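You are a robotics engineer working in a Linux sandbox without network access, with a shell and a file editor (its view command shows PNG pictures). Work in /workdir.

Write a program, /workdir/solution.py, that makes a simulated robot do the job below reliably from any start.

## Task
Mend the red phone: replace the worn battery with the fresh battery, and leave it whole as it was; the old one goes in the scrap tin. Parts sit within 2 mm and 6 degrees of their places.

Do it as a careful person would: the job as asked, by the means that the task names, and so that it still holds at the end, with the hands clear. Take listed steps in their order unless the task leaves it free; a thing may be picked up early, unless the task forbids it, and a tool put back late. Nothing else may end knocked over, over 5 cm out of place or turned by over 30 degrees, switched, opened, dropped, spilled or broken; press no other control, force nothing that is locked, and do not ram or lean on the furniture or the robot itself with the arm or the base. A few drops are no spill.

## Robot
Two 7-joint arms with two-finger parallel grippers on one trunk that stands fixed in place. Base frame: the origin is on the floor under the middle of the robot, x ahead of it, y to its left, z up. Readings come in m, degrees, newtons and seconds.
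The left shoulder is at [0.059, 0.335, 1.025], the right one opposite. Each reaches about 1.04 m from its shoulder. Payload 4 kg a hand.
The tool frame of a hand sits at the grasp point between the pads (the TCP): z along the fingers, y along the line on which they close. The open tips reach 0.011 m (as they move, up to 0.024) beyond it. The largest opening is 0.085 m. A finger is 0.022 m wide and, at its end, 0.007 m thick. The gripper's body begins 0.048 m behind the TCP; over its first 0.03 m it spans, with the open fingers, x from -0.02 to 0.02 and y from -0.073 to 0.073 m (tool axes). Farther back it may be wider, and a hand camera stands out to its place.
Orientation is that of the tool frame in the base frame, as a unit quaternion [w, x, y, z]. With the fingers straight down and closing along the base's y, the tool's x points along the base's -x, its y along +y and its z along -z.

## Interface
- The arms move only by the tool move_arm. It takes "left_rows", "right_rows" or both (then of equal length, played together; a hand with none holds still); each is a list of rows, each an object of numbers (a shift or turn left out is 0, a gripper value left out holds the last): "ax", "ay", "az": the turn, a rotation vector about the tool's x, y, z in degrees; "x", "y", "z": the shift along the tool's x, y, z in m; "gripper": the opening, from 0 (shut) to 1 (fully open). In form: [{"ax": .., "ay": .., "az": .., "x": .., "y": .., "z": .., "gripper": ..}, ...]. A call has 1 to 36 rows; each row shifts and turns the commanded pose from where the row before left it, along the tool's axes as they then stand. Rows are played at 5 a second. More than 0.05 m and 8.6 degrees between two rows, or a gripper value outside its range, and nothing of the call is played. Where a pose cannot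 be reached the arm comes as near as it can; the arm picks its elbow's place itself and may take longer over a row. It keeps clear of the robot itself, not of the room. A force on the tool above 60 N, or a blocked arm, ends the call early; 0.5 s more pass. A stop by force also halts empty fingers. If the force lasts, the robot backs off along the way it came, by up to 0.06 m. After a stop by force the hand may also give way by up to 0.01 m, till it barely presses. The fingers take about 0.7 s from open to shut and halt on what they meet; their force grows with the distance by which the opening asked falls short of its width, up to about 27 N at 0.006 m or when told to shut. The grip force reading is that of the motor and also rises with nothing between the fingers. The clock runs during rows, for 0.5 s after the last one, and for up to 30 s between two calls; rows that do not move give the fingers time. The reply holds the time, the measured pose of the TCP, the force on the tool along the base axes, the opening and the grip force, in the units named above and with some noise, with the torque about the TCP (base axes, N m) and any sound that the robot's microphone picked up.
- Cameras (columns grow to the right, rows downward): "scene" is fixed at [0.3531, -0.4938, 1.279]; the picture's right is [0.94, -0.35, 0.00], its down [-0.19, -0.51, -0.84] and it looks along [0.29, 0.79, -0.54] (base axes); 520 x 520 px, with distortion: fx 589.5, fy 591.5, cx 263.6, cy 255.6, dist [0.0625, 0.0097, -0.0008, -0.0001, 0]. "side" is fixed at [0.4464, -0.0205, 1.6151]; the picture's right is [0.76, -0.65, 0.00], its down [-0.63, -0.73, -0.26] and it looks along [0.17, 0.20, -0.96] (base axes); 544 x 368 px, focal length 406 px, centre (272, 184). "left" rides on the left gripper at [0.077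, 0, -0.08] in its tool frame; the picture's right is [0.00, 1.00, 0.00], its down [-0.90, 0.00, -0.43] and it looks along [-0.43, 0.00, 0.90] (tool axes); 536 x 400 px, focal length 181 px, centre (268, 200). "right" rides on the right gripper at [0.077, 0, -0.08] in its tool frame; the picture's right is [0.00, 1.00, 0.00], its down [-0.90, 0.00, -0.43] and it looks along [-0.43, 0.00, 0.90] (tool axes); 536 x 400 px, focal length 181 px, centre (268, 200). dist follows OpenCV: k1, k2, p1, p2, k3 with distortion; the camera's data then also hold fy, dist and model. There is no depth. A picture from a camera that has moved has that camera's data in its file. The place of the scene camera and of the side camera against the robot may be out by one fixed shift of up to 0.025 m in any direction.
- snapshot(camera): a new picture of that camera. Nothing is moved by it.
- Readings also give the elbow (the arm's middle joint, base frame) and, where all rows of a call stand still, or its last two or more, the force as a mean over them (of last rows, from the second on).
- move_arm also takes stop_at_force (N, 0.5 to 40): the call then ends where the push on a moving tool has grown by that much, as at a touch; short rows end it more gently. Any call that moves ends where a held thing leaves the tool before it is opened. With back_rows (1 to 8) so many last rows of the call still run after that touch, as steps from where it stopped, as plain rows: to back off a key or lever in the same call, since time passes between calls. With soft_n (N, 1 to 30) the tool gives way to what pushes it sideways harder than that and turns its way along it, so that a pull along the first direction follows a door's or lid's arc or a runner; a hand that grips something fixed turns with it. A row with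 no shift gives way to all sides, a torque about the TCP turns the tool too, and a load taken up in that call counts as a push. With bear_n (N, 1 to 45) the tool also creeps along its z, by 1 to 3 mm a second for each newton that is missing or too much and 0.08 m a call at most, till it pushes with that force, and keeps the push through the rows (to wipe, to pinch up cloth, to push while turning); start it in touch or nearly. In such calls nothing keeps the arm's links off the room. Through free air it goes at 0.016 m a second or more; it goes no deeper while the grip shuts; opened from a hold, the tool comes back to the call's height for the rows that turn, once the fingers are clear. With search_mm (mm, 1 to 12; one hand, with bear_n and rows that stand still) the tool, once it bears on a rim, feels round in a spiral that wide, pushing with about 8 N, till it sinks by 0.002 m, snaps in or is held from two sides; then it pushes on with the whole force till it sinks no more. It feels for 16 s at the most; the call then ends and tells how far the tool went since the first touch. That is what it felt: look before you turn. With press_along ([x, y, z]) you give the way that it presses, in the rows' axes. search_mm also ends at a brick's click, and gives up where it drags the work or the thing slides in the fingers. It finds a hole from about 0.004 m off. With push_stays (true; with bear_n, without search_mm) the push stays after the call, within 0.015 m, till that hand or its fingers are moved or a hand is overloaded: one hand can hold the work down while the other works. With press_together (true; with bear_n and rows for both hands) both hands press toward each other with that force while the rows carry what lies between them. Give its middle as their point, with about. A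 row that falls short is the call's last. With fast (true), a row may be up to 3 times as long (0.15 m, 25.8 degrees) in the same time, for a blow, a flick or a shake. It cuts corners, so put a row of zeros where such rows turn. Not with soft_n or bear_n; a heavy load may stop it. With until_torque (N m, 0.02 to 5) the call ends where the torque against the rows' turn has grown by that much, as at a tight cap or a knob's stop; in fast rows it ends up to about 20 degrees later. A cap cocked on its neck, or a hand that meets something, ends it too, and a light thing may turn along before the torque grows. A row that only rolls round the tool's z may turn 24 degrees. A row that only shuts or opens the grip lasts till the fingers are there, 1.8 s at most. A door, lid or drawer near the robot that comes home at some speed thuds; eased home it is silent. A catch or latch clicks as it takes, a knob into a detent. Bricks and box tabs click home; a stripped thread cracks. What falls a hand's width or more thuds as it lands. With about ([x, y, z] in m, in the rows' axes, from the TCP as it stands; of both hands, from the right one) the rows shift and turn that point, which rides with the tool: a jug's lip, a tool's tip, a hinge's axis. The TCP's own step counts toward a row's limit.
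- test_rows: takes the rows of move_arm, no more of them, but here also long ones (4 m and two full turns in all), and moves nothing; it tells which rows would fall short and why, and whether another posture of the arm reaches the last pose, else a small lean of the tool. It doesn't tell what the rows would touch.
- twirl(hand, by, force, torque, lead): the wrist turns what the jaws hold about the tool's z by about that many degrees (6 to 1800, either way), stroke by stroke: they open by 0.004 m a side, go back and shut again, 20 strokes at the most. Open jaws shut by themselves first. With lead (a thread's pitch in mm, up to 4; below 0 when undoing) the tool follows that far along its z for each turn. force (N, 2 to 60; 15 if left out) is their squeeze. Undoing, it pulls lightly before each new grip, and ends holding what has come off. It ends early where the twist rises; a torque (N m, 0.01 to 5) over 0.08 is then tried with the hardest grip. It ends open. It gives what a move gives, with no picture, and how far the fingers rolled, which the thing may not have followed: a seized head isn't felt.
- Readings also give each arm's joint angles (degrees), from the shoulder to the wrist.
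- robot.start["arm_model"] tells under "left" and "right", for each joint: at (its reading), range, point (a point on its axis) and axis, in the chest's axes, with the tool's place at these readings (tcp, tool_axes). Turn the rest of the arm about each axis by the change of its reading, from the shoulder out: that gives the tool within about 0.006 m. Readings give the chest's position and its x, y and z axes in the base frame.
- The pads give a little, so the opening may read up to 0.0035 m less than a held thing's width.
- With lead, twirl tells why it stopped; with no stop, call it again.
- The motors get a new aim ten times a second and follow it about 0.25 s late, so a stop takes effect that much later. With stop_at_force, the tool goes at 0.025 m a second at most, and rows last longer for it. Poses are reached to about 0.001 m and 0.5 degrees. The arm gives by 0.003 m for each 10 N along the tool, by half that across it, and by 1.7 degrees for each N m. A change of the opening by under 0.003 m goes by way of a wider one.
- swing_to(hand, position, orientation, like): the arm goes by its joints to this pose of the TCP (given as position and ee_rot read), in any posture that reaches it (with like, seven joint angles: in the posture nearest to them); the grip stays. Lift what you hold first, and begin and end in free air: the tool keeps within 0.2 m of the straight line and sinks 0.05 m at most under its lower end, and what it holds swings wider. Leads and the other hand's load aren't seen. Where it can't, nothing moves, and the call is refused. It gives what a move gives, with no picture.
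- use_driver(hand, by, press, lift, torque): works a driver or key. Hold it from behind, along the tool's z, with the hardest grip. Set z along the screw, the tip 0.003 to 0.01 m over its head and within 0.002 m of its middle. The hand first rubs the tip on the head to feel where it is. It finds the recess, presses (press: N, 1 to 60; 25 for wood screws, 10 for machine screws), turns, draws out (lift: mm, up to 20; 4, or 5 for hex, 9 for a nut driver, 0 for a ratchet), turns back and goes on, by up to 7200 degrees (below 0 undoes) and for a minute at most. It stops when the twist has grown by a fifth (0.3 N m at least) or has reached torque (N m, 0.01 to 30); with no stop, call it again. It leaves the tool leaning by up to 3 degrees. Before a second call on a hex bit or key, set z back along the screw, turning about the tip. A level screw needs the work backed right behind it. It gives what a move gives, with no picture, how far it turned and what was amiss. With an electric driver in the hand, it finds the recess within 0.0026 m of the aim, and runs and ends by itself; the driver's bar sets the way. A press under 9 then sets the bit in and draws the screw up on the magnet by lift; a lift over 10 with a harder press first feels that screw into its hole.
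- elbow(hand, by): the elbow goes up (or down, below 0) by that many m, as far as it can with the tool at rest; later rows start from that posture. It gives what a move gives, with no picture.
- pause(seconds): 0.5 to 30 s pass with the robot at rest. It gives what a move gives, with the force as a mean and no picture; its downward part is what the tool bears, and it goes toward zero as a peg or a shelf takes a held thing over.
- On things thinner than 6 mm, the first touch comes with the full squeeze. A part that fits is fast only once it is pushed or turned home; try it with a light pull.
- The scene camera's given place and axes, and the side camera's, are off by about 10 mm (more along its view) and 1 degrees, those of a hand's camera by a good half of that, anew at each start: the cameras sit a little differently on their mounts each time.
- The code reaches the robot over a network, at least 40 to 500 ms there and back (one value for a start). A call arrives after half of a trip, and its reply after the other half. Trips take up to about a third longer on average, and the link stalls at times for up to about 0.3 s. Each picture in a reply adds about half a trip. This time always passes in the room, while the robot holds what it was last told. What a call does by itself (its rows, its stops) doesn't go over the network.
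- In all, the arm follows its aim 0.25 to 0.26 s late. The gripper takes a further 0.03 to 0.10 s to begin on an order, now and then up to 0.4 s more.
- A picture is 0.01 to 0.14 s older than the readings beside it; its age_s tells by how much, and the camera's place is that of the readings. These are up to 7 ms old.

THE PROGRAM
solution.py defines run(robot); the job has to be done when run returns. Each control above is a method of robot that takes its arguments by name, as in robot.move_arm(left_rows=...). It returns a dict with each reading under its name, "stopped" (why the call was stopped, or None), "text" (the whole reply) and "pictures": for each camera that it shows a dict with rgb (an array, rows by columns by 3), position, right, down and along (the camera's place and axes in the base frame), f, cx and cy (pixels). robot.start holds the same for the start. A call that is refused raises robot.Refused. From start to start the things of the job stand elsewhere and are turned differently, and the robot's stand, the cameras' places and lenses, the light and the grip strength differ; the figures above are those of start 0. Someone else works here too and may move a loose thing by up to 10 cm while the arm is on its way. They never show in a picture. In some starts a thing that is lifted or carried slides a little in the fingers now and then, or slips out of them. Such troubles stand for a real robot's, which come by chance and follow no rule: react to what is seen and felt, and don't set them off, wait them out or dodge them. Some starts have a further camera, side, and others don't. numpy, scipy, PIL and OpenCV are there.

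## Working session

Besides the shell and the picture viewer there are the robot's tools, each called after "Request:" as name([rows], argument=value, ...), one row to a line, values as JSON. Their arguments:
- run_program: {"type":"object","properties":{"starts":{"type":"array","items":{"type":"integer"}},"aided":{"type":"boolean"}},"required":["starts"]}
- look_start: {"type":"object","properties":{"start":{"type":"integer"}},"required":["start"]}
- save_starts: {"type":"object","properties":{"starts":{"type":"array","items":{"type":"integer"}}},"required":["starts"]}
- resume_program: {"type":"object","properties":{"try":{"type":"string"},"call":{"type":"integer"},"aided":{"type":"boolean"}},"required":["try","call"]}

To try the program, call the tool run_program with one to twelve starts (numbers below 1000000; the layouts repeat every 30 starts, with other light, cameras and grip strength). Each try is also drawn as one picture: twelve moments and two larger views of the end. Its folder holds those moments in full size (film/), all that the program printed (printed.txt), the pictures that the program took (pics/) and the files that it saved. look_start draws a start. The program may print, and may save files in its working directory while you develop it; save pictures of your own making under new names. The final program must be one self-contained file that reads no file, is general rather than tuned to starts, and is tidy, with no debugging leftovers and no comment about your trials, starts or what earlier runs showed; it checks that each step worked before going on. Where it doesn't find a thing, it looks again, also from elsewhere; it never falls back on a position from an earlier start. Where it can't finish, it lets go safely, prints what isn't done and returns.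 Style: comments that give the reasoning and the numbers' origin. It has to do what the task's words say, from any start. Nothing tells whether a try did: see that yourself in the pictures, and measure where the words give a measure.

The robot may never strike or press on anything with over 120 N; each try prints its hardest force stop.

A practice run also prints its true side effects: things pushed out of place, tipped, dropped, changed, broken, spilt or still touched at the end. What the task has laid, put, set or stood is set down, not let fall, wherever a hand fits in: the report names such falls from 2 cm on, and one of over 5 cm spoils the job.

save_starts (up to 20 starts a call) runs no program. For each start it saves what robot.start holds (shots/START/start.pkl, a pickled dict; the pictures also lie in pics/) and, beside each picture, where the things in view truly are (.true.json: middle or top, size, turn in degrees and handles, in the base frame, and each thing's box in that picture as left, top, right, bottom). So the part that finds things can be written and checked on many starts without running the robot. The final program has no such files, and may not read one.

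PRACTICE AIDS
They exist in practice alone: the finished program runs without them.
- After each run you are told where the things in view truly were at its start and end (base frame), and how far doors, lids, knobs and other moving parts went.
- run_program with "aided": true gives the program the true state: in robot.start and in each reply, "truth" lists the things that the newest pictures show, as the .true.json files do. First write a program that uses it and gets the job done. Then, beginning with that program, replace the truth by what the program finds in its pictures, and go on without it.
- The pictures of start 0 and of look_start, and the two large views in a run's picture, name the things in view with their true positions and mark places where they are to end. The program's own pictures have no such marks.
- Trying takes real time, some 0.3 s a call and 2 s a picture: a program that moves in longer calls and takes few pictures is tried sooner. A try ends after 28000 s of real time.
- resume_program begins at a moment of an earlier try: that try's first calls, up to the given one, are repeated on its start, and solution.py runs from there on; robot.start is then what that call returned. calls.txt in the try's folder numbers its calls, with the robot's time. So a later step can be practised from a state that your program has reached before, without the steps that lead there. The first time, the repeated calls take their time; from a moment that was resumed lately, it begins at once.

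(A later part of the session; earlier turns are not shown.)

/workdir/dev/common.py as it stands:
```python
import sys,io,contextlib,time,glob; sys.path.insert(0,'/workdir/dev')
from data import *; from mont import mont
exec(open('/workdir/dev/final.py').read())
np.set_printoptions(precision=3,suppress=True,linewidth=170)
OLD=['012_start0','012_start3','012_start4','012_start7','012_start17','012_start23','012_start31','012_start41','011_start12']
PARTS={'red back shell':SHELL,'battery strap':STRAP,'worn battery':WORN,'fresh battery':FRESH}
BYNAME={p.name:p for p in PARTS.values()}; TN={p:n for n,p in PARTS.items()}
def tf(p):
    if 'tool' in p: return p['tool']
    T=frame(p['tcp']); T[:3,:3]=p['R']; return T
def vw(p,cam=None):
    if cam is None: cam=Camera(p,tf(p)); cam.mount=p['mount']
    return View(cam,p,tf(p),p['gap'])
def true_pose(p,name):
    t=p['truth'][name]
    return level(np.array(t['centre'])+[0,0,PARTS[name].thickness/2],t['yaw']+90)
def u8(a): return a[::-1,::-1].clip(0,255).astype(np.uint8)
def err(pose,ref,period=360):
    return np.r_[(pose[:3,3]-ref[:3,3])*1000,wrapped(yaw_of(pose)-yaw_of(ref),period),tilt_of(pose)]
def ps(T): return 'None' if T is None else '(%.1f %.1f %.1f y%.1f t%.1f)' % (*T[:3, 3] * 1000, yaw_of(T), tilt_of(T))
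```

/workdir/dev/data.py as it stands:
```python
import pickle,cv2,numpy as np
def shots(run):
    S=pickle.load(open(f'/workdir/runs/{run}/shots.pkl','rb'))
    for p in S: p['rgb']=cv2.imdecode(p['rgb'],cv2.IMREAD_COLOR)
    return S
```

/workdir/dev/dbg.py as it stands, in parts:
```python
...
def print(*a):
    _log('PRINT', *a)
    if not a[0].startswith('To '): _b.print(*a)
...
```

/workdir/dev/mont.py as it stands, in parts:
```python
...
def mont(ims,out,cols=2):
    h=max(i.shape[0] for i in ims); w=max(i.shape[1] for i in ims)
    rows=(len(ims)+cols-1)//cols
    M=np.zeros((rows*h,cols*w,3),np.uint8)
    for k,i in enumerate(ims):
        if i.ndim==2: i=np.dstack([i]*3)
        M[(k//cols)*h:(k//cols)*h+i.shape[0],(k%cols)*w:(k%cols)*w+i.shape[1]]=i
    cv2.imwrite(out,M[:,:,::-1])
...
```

```bash
cd /workdir; for x in "14 114" "19 134" "21 312" "24 162" "25 128" "14 392" "21 95" "26 108"; do set -- $x; echo "== $1"; awk -v n=$2 '{k=substr($2,2)+0} k>=n && k<n+62' runs/019_start$1/log.txt | grep -E "measure |reach_round|draw" | sed -e 's/from ([^)]*) -> //' | cut -c8-105 | head -11; done; cat > dev/s1.py <<'E'
from common import *
ims=[]
for run,n in (('019_start14',114),('019_start21',312),('019_start24',162),('019_start25',128),('019_start14',392),('019_start22',68)):
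    S=[p for p in shots(run) if p['n']>=n]; p=S[1]
    print(p['n'],p['tag'],ps(p['tool']))
    ims.append(cv2.resize(u8(p['rgb'])[80:360,90:450],None,fx=1.7,fy=1.7,interpolation=cv2.INTER_CUBIC))
mont(ims,'/tmp/a.png',3)
E
python3 dev/s1.py
```

```text
== 14
#115 measure Nonetrue(668 87 749.2 y2 t3)
#121 measure (668.2 86.9 748.7 y1.5 t2.7)true(668 87 749.2 y2 t3)
#125 reach_round False deeper -10.2 F 0.9
#130 reach_round False deeper -10.5 F -0.3
#133 reach_round False deeper -12.2 F 1.1
#142 draw [25. -0.  0.] to (692.2 85.9 774.1 y1.8 t0.2)
#148 measure (689.3 88.8 748.8 y2.6 t2.7)true(689 89 749.2 y3 t3)
#150 reach_round False deeper -15.5 F 1.4
#153 reach_round False deeper -16.1 F 1.3
#158 reach_round False deeper -10.1 F -0.6
#167 draw [24. -7.  0.] to (713.0 81.7 772.4 y2.7 t0.2)
== 19
#135 measure Nonetrue(653 42 750.2 y-8 t3)
#141 measure (653.3 41.6 748.8 y-7.6 t2.7)true(653 42 750.2 y-8 t3)
#143 reach_round False deeper -18.3 F 0.5
#146 reach_round False deeper -16.1 F 0.6
#149 reach_round False deeper -20.8 F 0.5
#158 draw [25. -0.  0.] to (677.9 41.9 774.6 y-7.5 t0.1)
#164 measure (677.4 45.0 749.1 y-8.0 t3.4)true(677 45 750.2 y-8 t3)
#166 reach_round False deeper -17.7 F 1.3
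#169 reach_round False deeper -18.0 F 1.7
#172 reach_round False deeper -15.3 F 0.9
#181 draw [ 22. -13.   0.] to (699.0 33.1 773.7 y-8.0 t0.3)
== 21
#313 measure Nonetrue(657 29 748.2 y-2 t0)
#319 measure (657.9 29.0 747.0 y-1.7 t0.0)true(657 29 748.2 y-2 t0)
#323 reach_round False deeper -7.5 F 0.8
#328 reach_round False deeper -7.5 F 0.7
#333 reach_round False deeper -7.4 F -0.5
#342 draw [25.  0.  0.] to (680.6 30.0 772.8 y-1.9 t0.3)
#348 measure (659.0 28.6 747.7 y-1.9 t0.0)true(659 29 748.2 y-2 t0)
#352 reach_round False deeper -6.8 F 0.2
#357 reach_round False deeper -6.6 F 1.0
#362 reach_round False deeper -6.8 F 1.8
#371 draw [25.  0.  0.] to (683.6 28.4 772.3 y-1.7 t0.2)
== 24
#163 measure Nonetrue(640 35 754.2 y9 t11)
#169 measure (640.3 35.6 754.2 y9.1 t10.5)true(640 35 754.2 y9 t11)
#171 reach_round False deeper -18.3 F 1.3
#174 reach_round False deeper -17.1 F 1.6
#177 reach_round False deeper -18.1 F 0.2
#186 draw [-24.   6.   0.] to (615.6 42.1 779.2 y9.2 t0.3)
#192 measure (634.2 36.3 753.4 y8.6 t9.3)true(634 36 754.2 y8 t10)
#194 reach_round False deeper -18.2 F 0.6
#197 reach_round False deeper -19.8 F 1.3
#200 reach_round False deeper -18.2 F 0.9
#209 draw [-24.   6.   0.] to (609.1 42.3 779.2 y8.6 t0.3)
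== 25
#129 measure Nonetrue(677 45 754.2 y-2 t9)
#135 measure (677.0 45.1 753.0 y-2.3 t9.3)true(677 45 754.2 y-2 t9)
#137 reach_round False deeper -19.9 F 1.0
#140 reach_round False deeper -20.2 F 1.1
#143 reach_round False deeper -18.2 F 0.2
#152 draw [-24.  -6.   0.] to (655.4 38.9 780.6 y-2.5 t0.3)
#159 measure (675.2 45.1 753.1 y0.5 t9.5)true(675 45 754.2 y1 t9)
#161 reach_round False deeper -17.8 F 1.8
#164 reach_round False deeper -20.0 F 0.3
#167 reach_round False deeper -19.6 F 1.2
#176 draw [-24.  -6.   0.] to (652.5 38.8 780.7 y0.6 t0.2)
== 14
#393 measure Nonetrue(649 115 760.8 y-7 t36)
#399 measure (649.4 113.7 760.5 y-6.8 t35.9)true(649 115 760.8 y-7 t36)
#407 draw [-24.  -6.   0.] to (624.2 106.8 791.7 y-6.8 t0.1)
#413 measure (648.8 112.6 759.5 y0.6 t35.0)true(649 114 760.8 y1 t35)
#421 draw [-24.  -6.   0.] to (624.0 105.7 789.7 y0.5 t0.0)
#427 measure (647.9 111.9 759.4 y-0.2 t34.4)true(648 114 759.8 y0 t34)
#435 draw [-24.  -6.   0.] to (623.6 105.3 788.6 y-0.3 t0.4)
#441 measure (647.6 111.6 760.1 y-0.0 t34.9)true(648 114 759.8 y0 t34)
#449 draw [-24.  -6.   0.] to (623.4 104.0 787.3 y0.1 t0.1)
== 21
#101 measure (652.9 172.4 748.7 y4.5 t13.7)true(653 172 749.2 y4 t13)
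#105 reach_round False deeper -5.4 F 0.4
#110 reach_round False deeper -5.5 F 0.6
#115 reach_round False deeper -5.2 F 0.6
#124 draw [-25.  -0.   0.] to (630.4 173.1 788.1 y4.5 t0.2)
#132 measure (653.1 172.1 747.9 y2.3 t12.9)true(653 171 749.2 y2 t13)
#134 reach_round False deeper -30.4 F -0.4
#137 reach_round False deeper -29.4 F 1.1
#142 reach_round False deeper -5.9 F 0.1
#151 draw [-7. 24.  0.] to (649.3 195.8 774.4 y2.2 t0.2)
== 26
#111 measure Nonetrue(679 203 748.2 y2 t10)
#117 measure (679.0 203.7 747.4 y2.4 t10.2)true(679 203 748.2 y2 t10)
#119 reach_round False deeper -25.8 F 2.1
#122 reach_round False deeper -26.3 F 0.5
#125 reach_round False deeper -25.8 F 0.6
#134 draw [18. 18.  0.] to (697.0 221.2 768.5 y2.5 t0.1)
#142 measure (690.2 215.0 742.5 y-0.4 t0.0)true(690 215 744.2 y-1 t0)
#144 reach_round False deeper -29.3 F 1.6
#147 reach_round False deeper -24.1 F 0.8
#150 reach_round False deeper -29.6 F 1.1
#159 draw [22. 13.  0.] to (713.1 227.5 768.6 y-0.5 t0.2)
117 put_on/locate/search/look_from (670.0 122.8 838.6 y-0.1 t0.3)
315 put_on/locate/search/look_from (664.9 72.3 838.5 y0.0 t0.2)
165 put_on/locate/search/look_from (659.2 77.6 838.9 y0.2 t0.1)
131 put_on/locate/search/look_from (671.1 100.1 838.9 y0.0 t0.1)
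395 put_on/locate/search/look_from (663.9 142.6 839.3 y0.1 t0.1)
71 lay_aside/locate/search/look_from (624.7 42.4 840.0 y0.0 t0.1)
```

View /tmp/a.png

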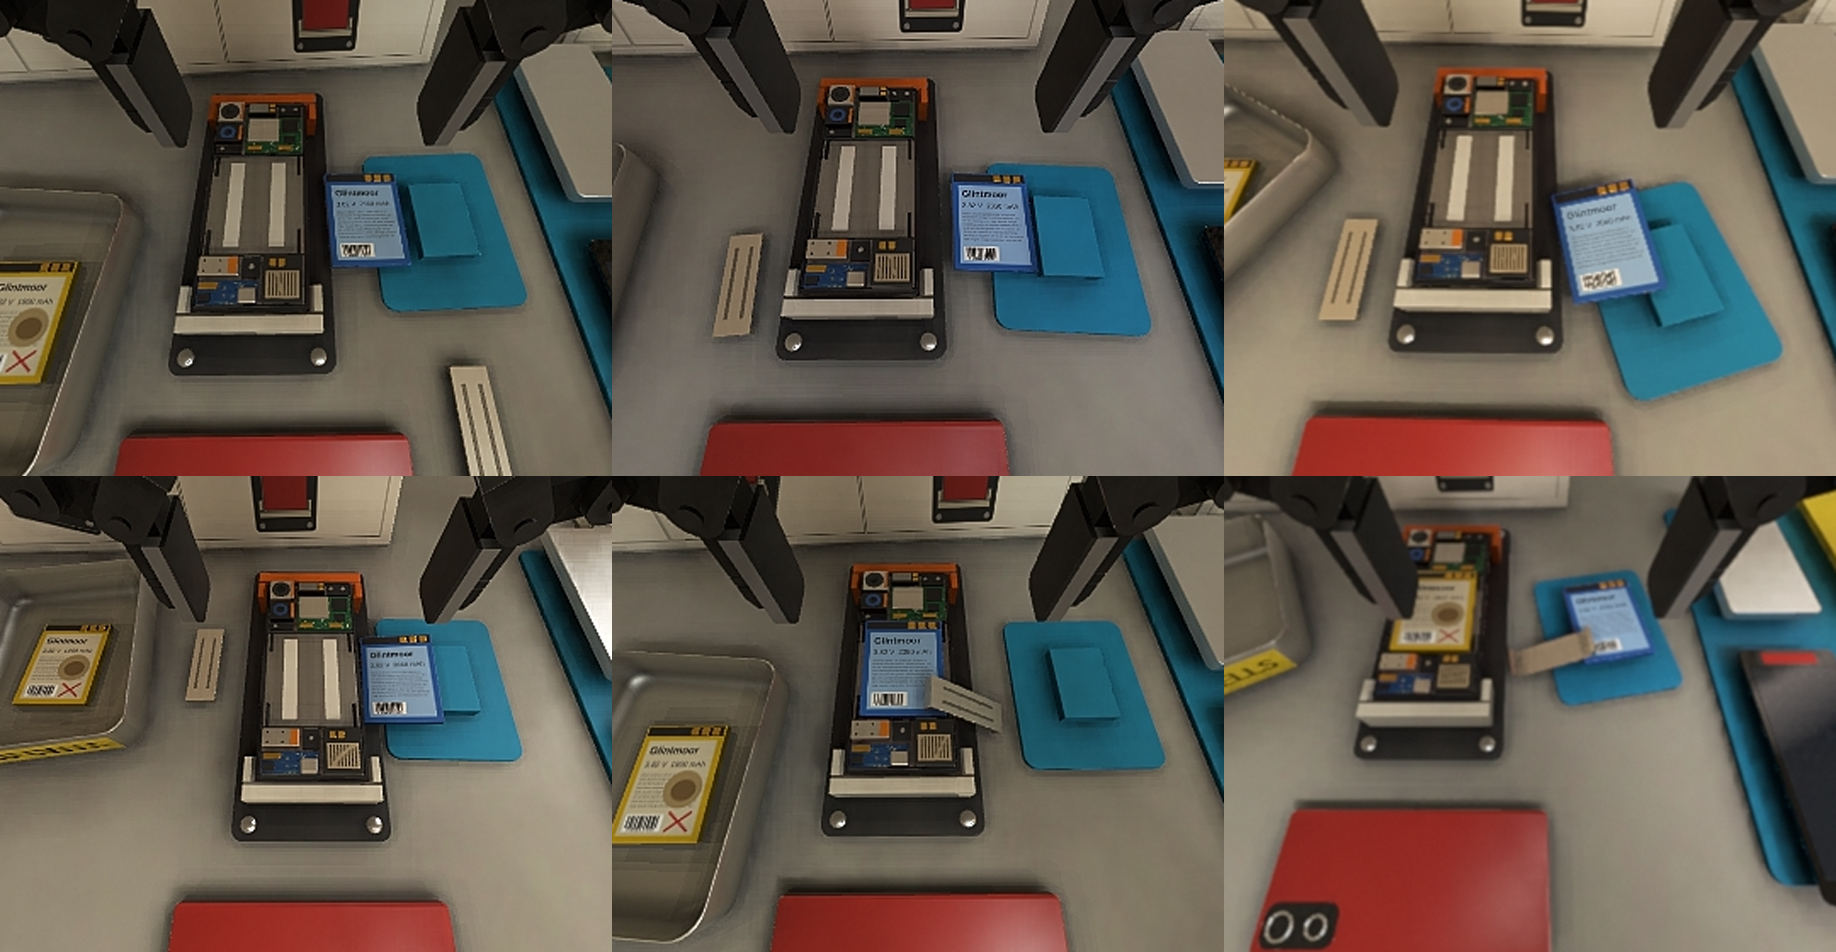

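```bash
cd /workdir/dev; ls; cat build.sh; wc -l p_*.py; cat p_base.py p_view.py
```

```text
build.sh
common.py
data.py
dbg.py
drop.py
e1.py
e2.py
e3.py
e4.py
e5.py
e6.py
e7.py
e8.py
final.py
lib.py
mont.py
p_arm.py
p_base.py
p_job.py
p_parts.py
p_view.py
s1.py
s2.py
s3.py
t_any.py
t_cal.py
t_fine.py
t_lik.py
vis0.py
#!/bin/sh
cd /workdir/dev; cat p_base.py p_view.py p_parts.py p_arm.py p_job.py > final.py
if [ "$1" = final ]; then cp final.py ../solution.py; else cat final.py dbg.py $2 > ../solution.py; fi
python3 -m py_compile ../solution.py
  130 p_arm.py
   83 p_base.py
  436 p_job.py
  194 p_parts.py
  217 p_view.py
 1060 total
"""Mends the red phone: swaps its worn battery for the fresh one.

The leaflet's order is kept: back shell off, strap off, worn battery out and into the scrap tin,
fresh battery in, strap on, shell on. Parts are pulled straight up and pressed on till they click.

The left arm does all the work, led by its own camera. That camera sits some millimetres off its
stated place, more than the parts' play, so it is first measured against the closed phone.
"""
from itertools import chain

import cv2
import numpy as np
from scipy.ndimage import gaussian_filter1d
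from scipy.optimize import least_squares
from scipy.spatial.transform import Rotation

MM = 0.001


class Stuck(Exception):
    """The job cannot go on."""


class Mishap(Exception):
    """This go at a step went wrong, and the step can be begun again."""


# -------------------------------------------------------------------------------------------------
# Frames: 4 x 4 matrices in the base frame. A part's frame lies in the middle of its top face,
# with z up and x toward the end that belongs at the phone's top.
# -------------------------------------------------------------------------------------------------

inverse = np.linalg.inv


def frame(position=(0, 0, 0), turn=(0, 0, 0)):
    """The frame at a position, turned by a rotation vector in degrees."""
    result = np.eye(4)
    result[:3, :3] = Rotation.from_rotvec(turn, degrees=True).as_matrix()
    result[:3, 3] = position
    return result


def level(position, yaw):
    return frame(position, (0, 0, yaw))


def spin(angle):
    return frame(turn=(0, 0, angle))


def raised(pose, by):
    return frame((0, 0, by)) @ pose


def carry_points(pose, points):
    return np.asarray(points) @ pose[:3, :3].T + pose[:3, 3]


def turn_of(pose):
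    return Rotation.from_matrix(pose[:3, :3]).as_rotvec(degrees=True)


def yaw_of(pose):
    """From -90 to 270 degrees, the span over which the left wrist turns without unwinding."""
    return (np.degrees(np.arctan2(-pose[0, 1], pose[1, 1])) + 90) % 360 - 90


def tilt_of(pose):
    return np.degrees(np.arccos(min(1.0, abs(pose[2, 2]))))


def levelled(pose):
    return level(pose[:3, 3], yaw_of(pose))


def distance(a, b):
    """Between two frames, as seen from above."""
    return np.linalg.norm(a[:2, 3] - b[:2, 3])


def wrapped(angle, period=360):
    return (angle + period / 2) % period - period / 2


# -------------------------------------------------------------------------------------------------
# Seeing
# -------------------------------------------------------------------------------------------------

def tip_reach(gap):
    """How far the tips stand beyond the TCP: they swing on 57.5 mm links, 11 mm open, 24 mm shut."""
    return 11 * MM - 44 * MM + np.sqrt((57.5 * MM) ** 2 - (37 * MM - (85 * MM - gap) / 2) ** 2)


class Camera:
    """Where the hand camera sits on the tool: as stated at first, later as measured."""

    def __init__(self, picture, tool):
        pose = frame(picture["position"])
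        axes = np.array([picture["right"], picture["down"], picture["along"]]).T
        pose[:3, :3] = Rotation.from_matrix(axes).as_matrix()
        self.stated = self.mount = inverse(tool) @ pose


class View:
    """One picture of the hand camera, with the tool's pose and the opening at that moment."""

    def __init__(self, camera, picture, tool, gap):
        self.camera, self.tool, self.gap = camera, tool, gap
        self.rgb = np.asarray(picture["rgb"], np.float32)
        self.focal, self.centre = picture["f"], np.array([picture["cx"], picture["cy"]]) - 0.5

    @property
    def eye(self):
        return self.tool @ self.camera.mount

    def pixels(self, points):
        seen = carry_points(inverse(self.eye), points)
        return self.focal * seen[..., :2] / np.maximum(seen[..., 2:], 1e-3) + self.centre

    def shows(self, points):
        """Which points lie within the picture and not behind the gripper."""
        at = self.pixels(points)
        free = np.all((at > 3) & (at < np.array(self.rgb.shape[1::-1]) - 4), axis=-1)
        eye, tips = self.camera.mount[:3, 3], tip_reach(self.gap)
        ray = carry_points(inverse(self.tool), points) - eye
        # Follow each ray through the slabs that the fingers (22 mm wide) and the body (40 mm) fill.
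        for x in np.array([20, 11, 4, -4, -11]) * MM:
            share = (x - eye[0]) / np.minimum(ray[..., 0], -1e-9)
            y, z = np.abs(eye[1] + share * ray[..., 1]) - self.gap / 2, eye[2] + share * ray[..., 2]
            finger = (y > 1 * MM) & (y < 22 * MM) & (z < tips + 2 * MM) & (abs(x) < 12 * MM)
            linkage = (y > -6 * MM) & (y < 80 * MM - self.gap / 2) & (z < tips - 30 * MM)
            free &= ~((share < 1) & (finger | linkage | (z < -42 * MM)))
        return free

    @staticmethod
    def sample(image, at):
        at = np.asarray(at, np.float32)
        return cv2.remap(image, at[..., 0], at[..., 1], cv2.INTER_CUBIC, borderMode=cv2.BORDER_REPLICATE)

    def plan(self, pose, half_size, cell):
        """The picture laid onto a frame's x-y plane (rows along x), and which cells are seen."""
        points = carry_points(pose, grid(half_size, cell))
        return self.sample(self.rgb, self.pixels(points)), self.shows(points)


def grid(half_size, cell):
    count = np.round(np.array(half_size) / cell).astype(int)
    x, y = np.meshgrid(*[np.arange(-n, n + 1) * cell for n in count], indexing="ij")
    return np.dstack([x, y, 0 * x])


def features(rgb):
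    """Two hues and the brightness, as logarithms: a lamp's strength and tint only shift them."""
    r, g, b = np.moveaxis(np.log(np.maximum(rgb, 0) + 12), -1, 0)
    return np.dstack([r - g, (r + g) / 2 - b, (r + g + b) / 5]).astype(np.float32)


class Look:
    """How a flat thing looks from above: rectangles (x range, y range, colour) painted in turn.

    Lengths are in mm. The first rectangle is the outline. The search takes in a margin of grey round
    it, or leaves out its rim. `enough` is a likeness that the thing reaches and others don't.
    """

    GREY = (90, 84, 72)

    def __init__(self, patches, cell, margin=0, enough=0.6):
        self.patches, self.cell, self.margin, self.enough = patches, cell * MM, margin * MM, enough
        self.half_size = np.array([patches[0][0][1], patches[0][1][1]]) * MM

    def painted(self, margin):
        points = grid(self.half_size + margin, self.cell) / MM
        image = np.full(points.shape, self.GREY, np.float32)
        for xs, ys, colour in self.patches:
            low, high = np.transpose([xs, ys])
            inside = np.minimum(points[..., :2] - low, high - points[..., :2]) * MM / self.cell
            image += np.clip(inside + 0.5, 0, 1).prod(axis=-1, keepdims=True) * (colour - image)
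        return features(cv2.GaussianBlur(image, (0, 0), 0.6))

    def likeness(self, view, pose):
        """The correlation of the picture with the thing's face at this pose, its rim left out."""
        rgb, seen = view.plan(pose, self.half_size - self.cell, self.cell)
        if seen.mean() < 0.7:
            return 0.0
        # Gloss and shade change slowly over a face, so each cell is taken against those near it.
        weight = np.dstack([seen] * 3).astype(np.float32)
        near = cv2.GaussianBlur(weight, (0, 0), 15 * MM / self.cell) + 1e-6
        a, b = ((image - cv2.GaussianBlur(image * weight, (0, 0), 15 * MM / self.cell) / near)[seen]
                for image in (features(rgb), self.painted(-self.cell)))
        return np.sum(a * b) / np.sqrt(np.sum(a * a) * np.sum(b * b) + 1e-9)

    def candidates(self, view, centre, radius, attitudes, count=3):
        """The poses level with a centre and round it that match best, each with its correlation."""
        template = self.painted(self.margin)
        span = radius + np.hypot(*(self.half_size + self.margin))
        rgb, seen = view.plan(frame(centre), (span, span), self.cell)
        if seen.sum() < template[..., 0].size / 2:
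            return []
        plan = features(rgb)
        plan[~seen] = np.median(plan[seen], axis=0)
        # Faint grain keeps the correlation from rising on a blank surface.
        plan += np.random.default_rng(0).normal(0, 0.02, plan.shape).astype(np.float32)
        middle, steps, ray = (len(plan) - 1) / 2, int(radius / self.cell), centre - view.eye[:3, 3]
        size = np.array(template.shape[1::-1]) + 2 * steps
        best, which = np.full((2, 2 * steps + 1, 2 * steps + 1), -1.0)
        for index, attitude in enumerate(attitudes):
            # The thing's face, cast along the line of sight onto the plan, in (column, row) order.
            cast = (attitude[:2, :2] - np.outer(ray[:2] / ray[2], attitude[2, :2]))[::-1, ::-1]
            if np.linalg.det(cast) < 0.4:
                continue
            warp = np.c_[cast, middle - cast @ (size - 1) / 2]
            upright = cv2.warpAffine(plan, warp, size.tolist(), flags=cv2.INTER_LINEAR | cv2.WARP_INVERSE_MAP)
            score = cv2.matchTemplate(upright, template, cv2.TM_CCOEFF_NORMED)
            score = cv2.warpAffine(score, np.c_[cast, steps - cast @ (steps, steps)], score.shape)
            which[score > best] = index
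            best = np.maximum(best, score)
        found = []
        for _ in range(count):
            row, column = np.unravel_index(np.argmax(best), best.shape)
            offset = np.array([row - steps, column - steps, 0]) * self.cell
            found.append((best[row, column], frame(centre + offset) @ attitudes[int(which[row, column])]))
            cv2.circle(best, (int(column), int(row)), int(12 * MM / self.cell), -1, -1)
        return found


class Edge:
    """A straight edge on a part, from a to b (mm), with the side higher in `colour` on its left.

    `wall` is the height of a face of the same colour under it: where that face is in view, the
    outline is the face's foot. A `line` is a thin dark stripe instead of a step.
    """

    def __init__(self, a, b, colour, z=0.0, wall=0.0, line=False):
        a, b = np.array([*a, z]) * MM, np.array([*b, z]) * MM
        length = np.linalg.norm(b - a)
        count = int(length / (1.5 * MM))
        self.points = a + np.outer((np.arange(count) + 0.5) / count, b - a)
        self.along = (b - a) / length
        self.outward = np.cross(self.along, [0, 0, 1])
        self.colour, self.wall, self.line = np.array(colour, np.float32), wall * MM, line

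    def measure(self, view, pose, reach):
        """Looks `reach` pixels to both sides of the edge.

        Gives the edge's points that were found, their pixels, the normals there, and how many
        points were looked for.
        """
        points = self.points
        if (carry_points(inverse(pose), view.eye[:3, 3]) - points[0]) @ self.outward > 0:
            points = points - [0, 0, self.wall]
        points = points[view.shows(carry_points(pose, points))]
        if not len(points):
            return points, np.zeros((0, 2)), np.zeros((0, 2)), 0
        at = view.pixels(carry_points(pose, points))
        tangent = view.pixels(carry_points(pose, points + self.along * MM)) - at
        tangent /= np.linalg.norm(tangent, axis=1, keepdims=True)
        normal = tangent[:, ::-1] * [-1, 1]
        steps = np.arange(-reach - 3, reach + 3.01, 0.25)
        across = at[:, None] + steps[:, None] * normal[:, None]
        profile = np.mean([view.sample(view.rgb, across + side * tangent[:, None])
                           for side in (-0.8, 0, 0.8)], axis=0) @ self.colour
        if self.line:
            response = gaussian_filter1d(profile, 3, order=2, mode="nearest") * 4 ** 2
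        else:
            response = -gaussian_filter1d(profile, 2.5, order=1, mode="nearest") * 4
        inner = np.flatnonzero(np.abs(steps) <= reach)
        peak = inner[np.argmax(response[:, inner], axis=1)]
        before, top, after = (response[np.arange(len(peak)), peak + k] for k in (-1, 0, 1))
        # A peak must stand above the grain (grey levels a pixel), and is refined by a parabola.
        good = (top > before) & (top >= after) & (top > max(2.5, 0.35 * np.median(top)))
        offset = steps[peak] + 0.125 * (before - after) / np.minimum(before - 2 * top + after, -1e-6)
        return points[good], (at + offset[:, None] * normal)[good], normal[good], len(points)


def rectangle(x, y, colour, wall=0.0):
    """The four edges of a rectangle (mm) that is higher in `colour`, without its blurred corners."""
    (x0, x1), (y0, y1), corner = x, y, 1.5
    sides = [((x0 + corner, y0), (x1 - corner, y0)), ((x1, y0 + corner), (x1, y1 - corner)),
             ((x1 - corner, y1), (x0 + corner, y1)), ((x0, y1 - corner), (x0, y0 + corner))]
    return [Edge(*side, colour, wall=wall) for side in sides]


def misfit(sightings, pose):
    """Pixels between a part's edges at this pose and where they were seen."""
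    return np.concatenate([np.sum((view.pixels(carry_points(pose, points)) - at) * normal, axis=1)
                           for view, points, at, normal in sightings])


def crossing(views, points):
    """The point nearest to the lines of sight from these views through these points."""
    eyes = [view.eye[:3, 3] for view in views]
    rays = [(point - eye) / np.linalg.norm(point - eye) for point, eye in zip(points, eyes)]
    across = [np.eye(3) - np.outer(ray, ray) for ray in rays]
    return np.linalg.solve(sum(across), sum(a @ eye for a, eye in zip(across, eyes)))


def softened(error, scale):
    """Errors beyond the scale count less: they belong to other things' edges."""
    return error / (1 + (error / scale) ** 2) ** 0.375
```

```bash
cd /workdir/dev; cat p_parts.py p_arm.py
```

```text
# -------------------------------------------------------------------------------------------------
# The things of the job. Sizes and prints are in mm, as measured on the parts.
# -------------------------------------------------------------------------------------------------

class Part:
    """A part of the phone.

    `seat` is the place of its top face from that of the shell when the phone is whole. `bite` is
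    how far down its sides the fingertips go. `period` is the turn after which it looks the same.
    """

    def __init__(self, name, size, seat, bite, look, edges, period=360):
        self.name, self.look, self.edges, self.period = name, look, edges, period
        self.length, self.width, self.thickness = np.array(size) * MM
        self.seat, self.bite = frame(np.array(seat) * MM), bite * MM

    def corners(self, pose, margin):
        x, y = self.length / 2 + margin, self.width / 2 + margin
        return carry_points(pose, [(a, b, c) for a in (-x, x) for b in (-y, y) for c in (0, -self.thickness)])

    def settled(self, pose):
        """A measured pose, made level where its tilt is within the scatter (2 degrees, or 2 mm)."""
        flat = tilt_of(pose) < 2.5 or np.ptp(self.corners(pose, 0)[::2, 2]) < 2 * MM
        return levelled(pose) if flat else pose

    def sight(self, views, pose, reach):
        """All sightings of the edges near this pose, and how many points were looked for."""
        sightings, sought = [], 0
        for view in views:
            points, at, normal, counts = zip(*(edge.measure(view, pose, reach) for edge in self.edges))
            sightings.append((view, np.concatenate(points), np.concatenate(at), np.concatenate(normal)))
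            sought += sum(counts)
        return sightings, sought

    def fit(self, views, guess, spread=(10, 10, 10, 5, 5, 10)):
        """The pose near a guess at which the edges fit the views, or None.

        `spread` is how far the guess may be out along and about its own axes (mm, degrees).
        """
        def moved(by):
            return guess @ frame(by[:3] * MM, by[3:])

        change = np.zeros(6)
        for reach in (6, 4, 3, 2, 1.5):
            sightings, sought = self.sight(views, moved(change), reach)
            if sum(len(points) for _, points, _, _ in sightings) < 30:
                return None
            change = least_squares(
                lambda by: np.r_[softened(misfit(sightings, moved(by)), reach / 3), by / spread],
                change, method="lm", xtol=1e-4, ftol=1e-4).x
        # Half is enough, as a background of the part's own colour hides some of its edges.
        matched = np.sum(np.abs(misfit(sightings, moved(change))) < 0.7)
        return moved(change) if matched > sought / 2 else None

    def confirm(self, view, candidates):
        """Fits the edges at each candidate. Gives the pose most like the part, or None."""
        best, most = None, self.look.enough
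        for _, guess in candidates:
            pose = self.fit([view], guess)
            likeness = 0 if pose is None else self.look.likeness(view, pose)
            if likeness > most:
                best, most = pose, likeness
        return best

    def find(self, view, near, radius, turn):
        """The part's pose within a radius and a turn of `near`, or None."""
        attitudes = [frame(turn=turn_of(near)) @ spin(angle) for angle in range(-turn, turn + 1, 6)]
        return self.confirm(view, self.look.candidates(view, near[:3, 3], radius, attitudes))

    def find_anyhow(self, view, centre, radius, bench):
        """The pose of a part that may lie on the bench, lie on other things or lean on them."""
        flat = [spin(angle) for angle in range(0, self.period, 6)]
        leaning = [spin(way) @ frame(turn=(tilt, 0, 0)) @ spin(angle)
                   for tilt in (22, 42) for way in range(0, 360, 45) for angle in range(0, self.period, 10)]
        for attitudes, heights in ((flat, (0, 13, 27)), (leaning, (13,))):
            centres = [np.array([*centre[:2], bench + self.thickness + height * MM]) for height in heights]
            pose = self.confirm(view, chain(*(self.look.candidates(view, at, radius, attitudes) for at in centres)))
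            if pose is not None and -3 * MM < pose[2, 3] - bench < 50 * MM:
                return pose
        return None


def battery(name, wrapper, label, label_colour, marks=()):
    """Both batteries carry a label, a bar code and, at their top end, a dark strip with contacts."""
    patches = [((-30, 30), (-22.5, 22.5), wrapper), ((-27, 21.3), (-19.1, 19.1), label),
               ((23.7, 29), (-21, 21), (38, 33, 28)), ((23.7, 28.5), (-19, -3), (110, 80, 40)),
               ((-25.3, -17.2), (-2.2, 16.8), (150, 140, 125)), *marks]
    return Part(name, size=(60, 45, 4.5), seat=(-7, 0, -2.7), bite=4.2, look=Look(patches, cell=1.5, enough=0.69),
                edges=rectangle((-27, 21.3), (-19.1, 19.1), label_colour))


WORN = battery("worn battery", wrapper=(150, 112, 25), label=(145, 125, 90), label_colour=(0, 0, 1),
               marks=[((-13, 3), (-16, 0), (95, 72, 40))])
FRESH = battery("fresh battery", wrapper=(40, 65, 105), label=(112, 132, 146), label_colour=(1, 0.5, 0))

# The strap is beige with two dark ribs. Its ends lie in the fingers' shade, which takes 0.2 mm off.
STRAP = Part(
    "strap", size=(18, 53, 5.5), seat=(-7, 0, -1.4), bite=4.8, period=180,
    look=Look([((-9, 9), (-26.5, 26.5), (135, 115, 89)), ((-4.7, -3.3), (-19, 19), (65, 52, 38)),
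               ((3.3, 4.7), (-19, 19), (65, 52, 38))], cell=1, margin=-2),
    edges=rectangle((-9, 9), (-26.3, 26.3), (1.5, 0, -1), wall=0.8)
    + [Edge((x, -17), (x, 17), (1, 1, 0), line=True) for x in (-4, 4)])

# The shell is red with a black camera island. The phone's body is as wide, so the tips stay 1.5 mm
# above it. Beside the jig's orange clamp the sides are left out and the end needs another colour.
REDNESS = np.array([1, -1.1, 0])
SHELL = Part(
    "back shell", size=(130, 58, 7.5), seat=(0, 0, 0), bite=6,
    look=Look([((-65, 65), (-29, 29), (110, 30, 22)), ((29, 62), (9.7, 26), (45, 40, 34))],
              cell=2.5, margin=8, enough=0.48),
    edges=[Edge((-60, -28.8), (38, -28.8), REDNESS, z=-0.5, wall=7),
           Edge((38, 28.8), (-60, 28.8), REDNESS, z=-0.5, wall=7),
           Edge((-64.7, 24), (-64.7, -24), REDNESS, z=-0.5, wall=7),
           Edge((64.8, -24), (64.8, 6), (1, -2.5, 1), z=-0.5, wall=7),
           Edge((29.3, 23), (29.3, 13), -REDNESS, z=1, wall=1),
           Edge((33, 9.7), (58, 9.7), -REDNESS, z=1, wall=1)])

# Heights above the bench: the closed phone in its jig, the fresh battery on its mat, the floor of
# the tin and the middle of the tin's label. The tin's rim, at 30 mm, is the highest obstacle.
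PHONE_TOP, FRESH_TOP, TIN_FLOOR, LABEL_MIDDLE = 31 * MM, 16.5 * MM, 4 * MM, 17 * MM
TIN_HALF_SIZE = np.array([62.5, 52.5]) * MM


def find_tin(view, centre, radius, bench):
    """The tin's pose on its floor, or None. Bare metal hardly shows, so it goes by the label.

    That is yellow, 84 x 21 mm, and upright on the wall toward the robot.
    """
    centre = np.array([*centre[:2], bench + LABEL_MIDDLE])
    ray = centre - view.eye[:3, 3]
    half_depth = np.clip(10.5 * np.hypot(*ray[:2]) / -ray[2], 4, 12)
    look = Look([((-half_depth, half_depth), (-42, 42), (135, 105, 25))], cell=2, margin=8)
    for score, label in look.candidates(view, centre, radius, [spin(angle) for angle in range(-90, 90, 4)], count=1):
        # A label that is partly hidden would match in the wrong place.
        if score > 0.6 and view.plan(label, (half_depth * MM, 46 * MM), look.cell)[1].mean() > 0.95:
            if (label[:3, 3] - view.eye[:3, 3]) @ label[:3, 0] < 0:
                label = label @ level((0, 0, 0), 180)
            return label @ frame((TIN_HALF_SIZE[0], 0, TIN_FLOOR - LABEL_MIDDLE))
    return None


class FreeBench:
    """A map of the bare bench round the phone, for laying parts aside."""

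    HALF_SIZE, CELL = (0.24, 0.24), 2 * MM

    def __init__(self, views, phone, bench):
        self.origin = level((*phone[:2, 3], bench), yaw_of(phone))
        self.points = grid(self.HALF_SIZE, self.CELL)
        plain, taken = np.zeros((2, *self.points.shape[:2]), bool)
        for view in views:
            rgb, seen = view.plan(self.origin, self.HALF_SIZE, self.CELL)
            look = cv2.GaussianBlur(features(rgb), (0, 0), 1)
            # Most of what lies beside and before the jig is bench; its shading changes slowly.
            usual = np.median(look[seen & (np.abs(self.points[..., 0] + 0.06) < 0.12)], axis=0)
            slope = np.linalg.norm(np.gradient(look, axis=(0, 1)), axis=(0, 3))
            bare = np.all(np.abs(look - usual) < (0.1, 0.15, 0.45), axis=-1) & (slope < 0.05)
            plain |= seen & bare
            taken |= seen & ~bare
        self.free = cv2.medianBlur(np.uint8(plain & ~taken), 3) > 0

    def block(self, pose, half_size):
        inside = carry_points(inverse(pose) @ self.origin, self.points)[..., :2]
        self.free &= ~np.all(np.abs(inside) < half_size, axis=-1)

    def way_out(self, part, pose):
        """The shift of 25 mm that brings the most bare bench under and beside a part."""
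        outline = carry_points(inverse(self.origin) @ pose, grid((part.length / 2, part.width / 2), self.CELL))
        room = cv2.GaussianBlur(np.float32(self.free), (0, 0), 10 * MM / self.CELL)
        shifts = [25 * MM * spin(angle)[:3, 0] for angle in range(0, 360, 15)]
        cells = [((outline + shift)[..., :2] + self.HALF_SIZE)[..., ::-1] / self.CELL for shift in shifts]
        return self.origin[:3, :3] @ shifts[np.argmax([View.sample(room, at).mean() for at in cells])]

    def spot(self, part):
        """The resting pose nearest the phone with room for the part and the open fingers."""
        room = cv2.distanceTransform(np.uint8(np.pad(self.free, 1)), cv2.DIST_L2, 5)[1:-1, 1:-1] * self.CELL
        x, y = np.abs(grid((0.08, 0.08), self.CELL)[..., :2]).transpose(2, 0, 1)
        footprint = np.uint8(((x < part.length / 2) & (y < part.width / 2))
                             | ((x < 11 * MM) & (y < part.width / 2 + 11 * MM)))
        # Behind the phone leans the leaflet, and far to the left the elbow would near the door.
        allowed = (self.points[..., 0] < 20 * MM) & (np.abs(self.points[..., 1]) < 0.15)
        best = None
        for yaw, shape in ((0, footprint), (90, footprint.T.copy())):
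            clearance = cv2.erode(room, shape, borderValue=0)
            worth = np.minimum(clearance, 12 * MM) - 0.05 * np.linalg.norm(self.points, axis=-1)
            worth[~allowed | (clearance == 0)] = -np.inf
            cell = np.unravel_index(np.argmax(worth), worth.shape)
            if np.isfinite(worth[cell]) and (best is None or worth[cell] > best[0]):
                best = worth[cell], self.origin @ level(self.points[cell] + [0, 0, part.thickness], yaw)
        if best is None:
            raise Mishap(f"no room on the bench for the {part.name}")
        return best[1]


# -------------------------------------------------------------------------------------------------
# Moving
# -------------------------------------------------------------------------------------------------

OPEN = 85 * MM
LEFT_SHOULDER = np.array([0.059, 0.335, 1.025])
# From the arm model: the wrist lies 0.31 m behind the TCP, and the straight arm spans 0.734 m.
WRIST, ARM_SPAN = (0, 0, -0.3095), 0.72


def pointing_down(position, yaw=0.0, pitch=0.0):
    """A tool pose with the fingers down; a pitch tips them forward, away from the camera."""
    return level(position, yaw) @ frame(turn=(0, 180 - pitch, 0))


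def least_yaw(position):
    """The yaw of the left tool at which its last joint (175 degrees) runs out at this place."""
    ahead, left = np.asarray(position)[:2] - LEFT_SHOULDER[:2]
    return 5 + np.degrees(np.arctan2(left, ahead))


def least_pitch(*poses):
    """The least pitch about the fingers' closing line that brings all these tool poses in reach."""
    def stretch(pitch):
        wrists = [carry_points(pose @ frame(turn=(0, -pitch, 0)), WRIST) for pose in poses]
        return max(ARM_SPAN, *np.linalg.norm(wrists - LEFT_SHOULDER, axis=1))

    return min(sorted(range(-30, 31), key=abs), key=stretch)


def rows_between(start, goal, step):
    """The rows for a straight move, with at most 8 degrees of turn in each."""
    shift, spin = goal[:3, 3] - start[:3, 3], yaw_of(goal) - yaw_of(start)
    tip = turn_of(goal @ inverse(level((0, 0, 0), spin) @ start))
    count = int(max(np.linalg.norm(shift) / step, (abs(spin) + np.linalg.norm(tip)) / 8)) + 1
    rows, before = [], start
    for share in np.arange(1, count + 1) / count:
        pose = frame(turn=tip * share) @ level((0, 0, 0), spin * share) @ start
        pose[:3, 3] = start[:3, 3] + shift * share
        change, before = inverse(before) @ pose, pose
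        rows.append(dict(zip(("x", "y", "z", "ax", "ay", "az"), map(float, [*change[:3, 3], *turn_of(change)]))))
    return rows


class Arm:
    """One arm. Rows are steps from the commanded pose, which isn't told, so `aim` keeps track of it."""

    # The arm follows 0.25 s late; after these rows it is at rest, and the force is read as a mean.
    REST = [{"x": 0.0}] * 3

    def __init__(self, robot, hand):
        self.robot, self.hand = robot, hand
        self.latched = False
        self.read(robot.start)
        self.aim = self.pose
        self.camera = Camera(robot.start["pictures"][hand], self.pose)

    def listen(self, reply):
        """A part snaps as it goes home and pops as it comes loose; the last of these sounds tells."""
        for line in reply["text"].splitlines():
            if line.startswith("heard") and ("snap" in line or "pop" in line):
                self.latched = line.rfind("snap") > line.rfind("pop")

    def read(self, reply):
        w, x, y, z = reply[f"{self.hand}_ee_rot"]
        turn = Rotation.from_quat([x, y, z, w]).as_rotvec(degrees=True)
        self.pose = frame(reply[f"{self.hand}_position"], turn)
        self.gap = reply[f"{self.hand}_finger_gap"]
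        self.push = reply[f"{self.hand}_ft_force"][2]
        self.listen(reply)

    @property
    def tip_height(self):
        return self.pose[2, 3] - tip_reach(self.gap)

    def play(self, rows, **options):
        """Tells whether the rows were stopped."""
        for first in range(0, len(rows), 36):
            reply = self.robot.move_arm(**{f"{self.hand}_rows": rows[first:first + 36]}, **options)
            self.read(reply)
            if reply["stopped"]:
                return True
        return False

    def move(self, goal, step=30 * MM, gap=None, stop_at=None, in_touch=False):
        """Goes straight to a pose, after setting the opening. Tells whether it was stopped."""
        rows = [] if gap is None else [{"gripper": gap / OPEN}]
        options = {} if stop_at is None else {"stop_at_force": stop_at}
        stopped = self.play(rows + rows_between(self.aim, goal, step) + self.REST, **options)
        error = inverse(goal) @ self.pose
        if stopped or np.linalg.norm(error[:3, 3]) > 5 * MM:
            self.aim = self.pose
        elif in_touch:
            self.aim = goal
        else:
            # Each move ends about 0.5 mm off by chance, so one reading is only partly believed.
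            self.aim = goal @ frame(0.35 * error[:3, 3], 0.35 * turn_of(error))
        return stopped

    def move_to_height(self, height, **options):
        return self.move(raised(self.aim, height - self.aim[2, 3]), **options)

    def feel_down(self, depth):
        """Goes down slowly and stops at a light touch. Tells whether it touched."""
        return self.move(raised(self.aim, -depth), step=1.5 * MM, stop_at=3)

    def press(self):
        """Pushes 1.5 mm deeper, which the arm's give turns into about 4 N more."""
        self.move(raised(self.aim, -1.5 * MM), step=0.5 * MM, in_touch=True)

    def draw(self, shift):
        """Moves sideways, slowly, and keeps a light push on what lies under the fingertips."""
        self.play(rows_between(self.aim, frame(shift) @ self.aim, 2 * MM), bear_n=3)
        self.aim = self.pose

    def set_gap(self, *gaps):
        self.play([{"gripper": float(gap / OPEN)} for gap in gaps] + self.REST)

    def swing(self, goal, like):
        x, y, z, w = Rotation.from_matrix(goal[:3, :3]).as_quat().tolist()
        self.read(self.robot.swing_to(hand=self.hand, position=goal[:3, 3].tolist(),
                                      orientation=[w, x, y, z], like=like))
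        self.aim = self.pose

    def look(self):
        reply = self.robot.snapshot(camera=self.hand)
        self.listen(reply)
        return View(self.camera, reply["pictures"][self.hand], self.pose, self.gap)
```

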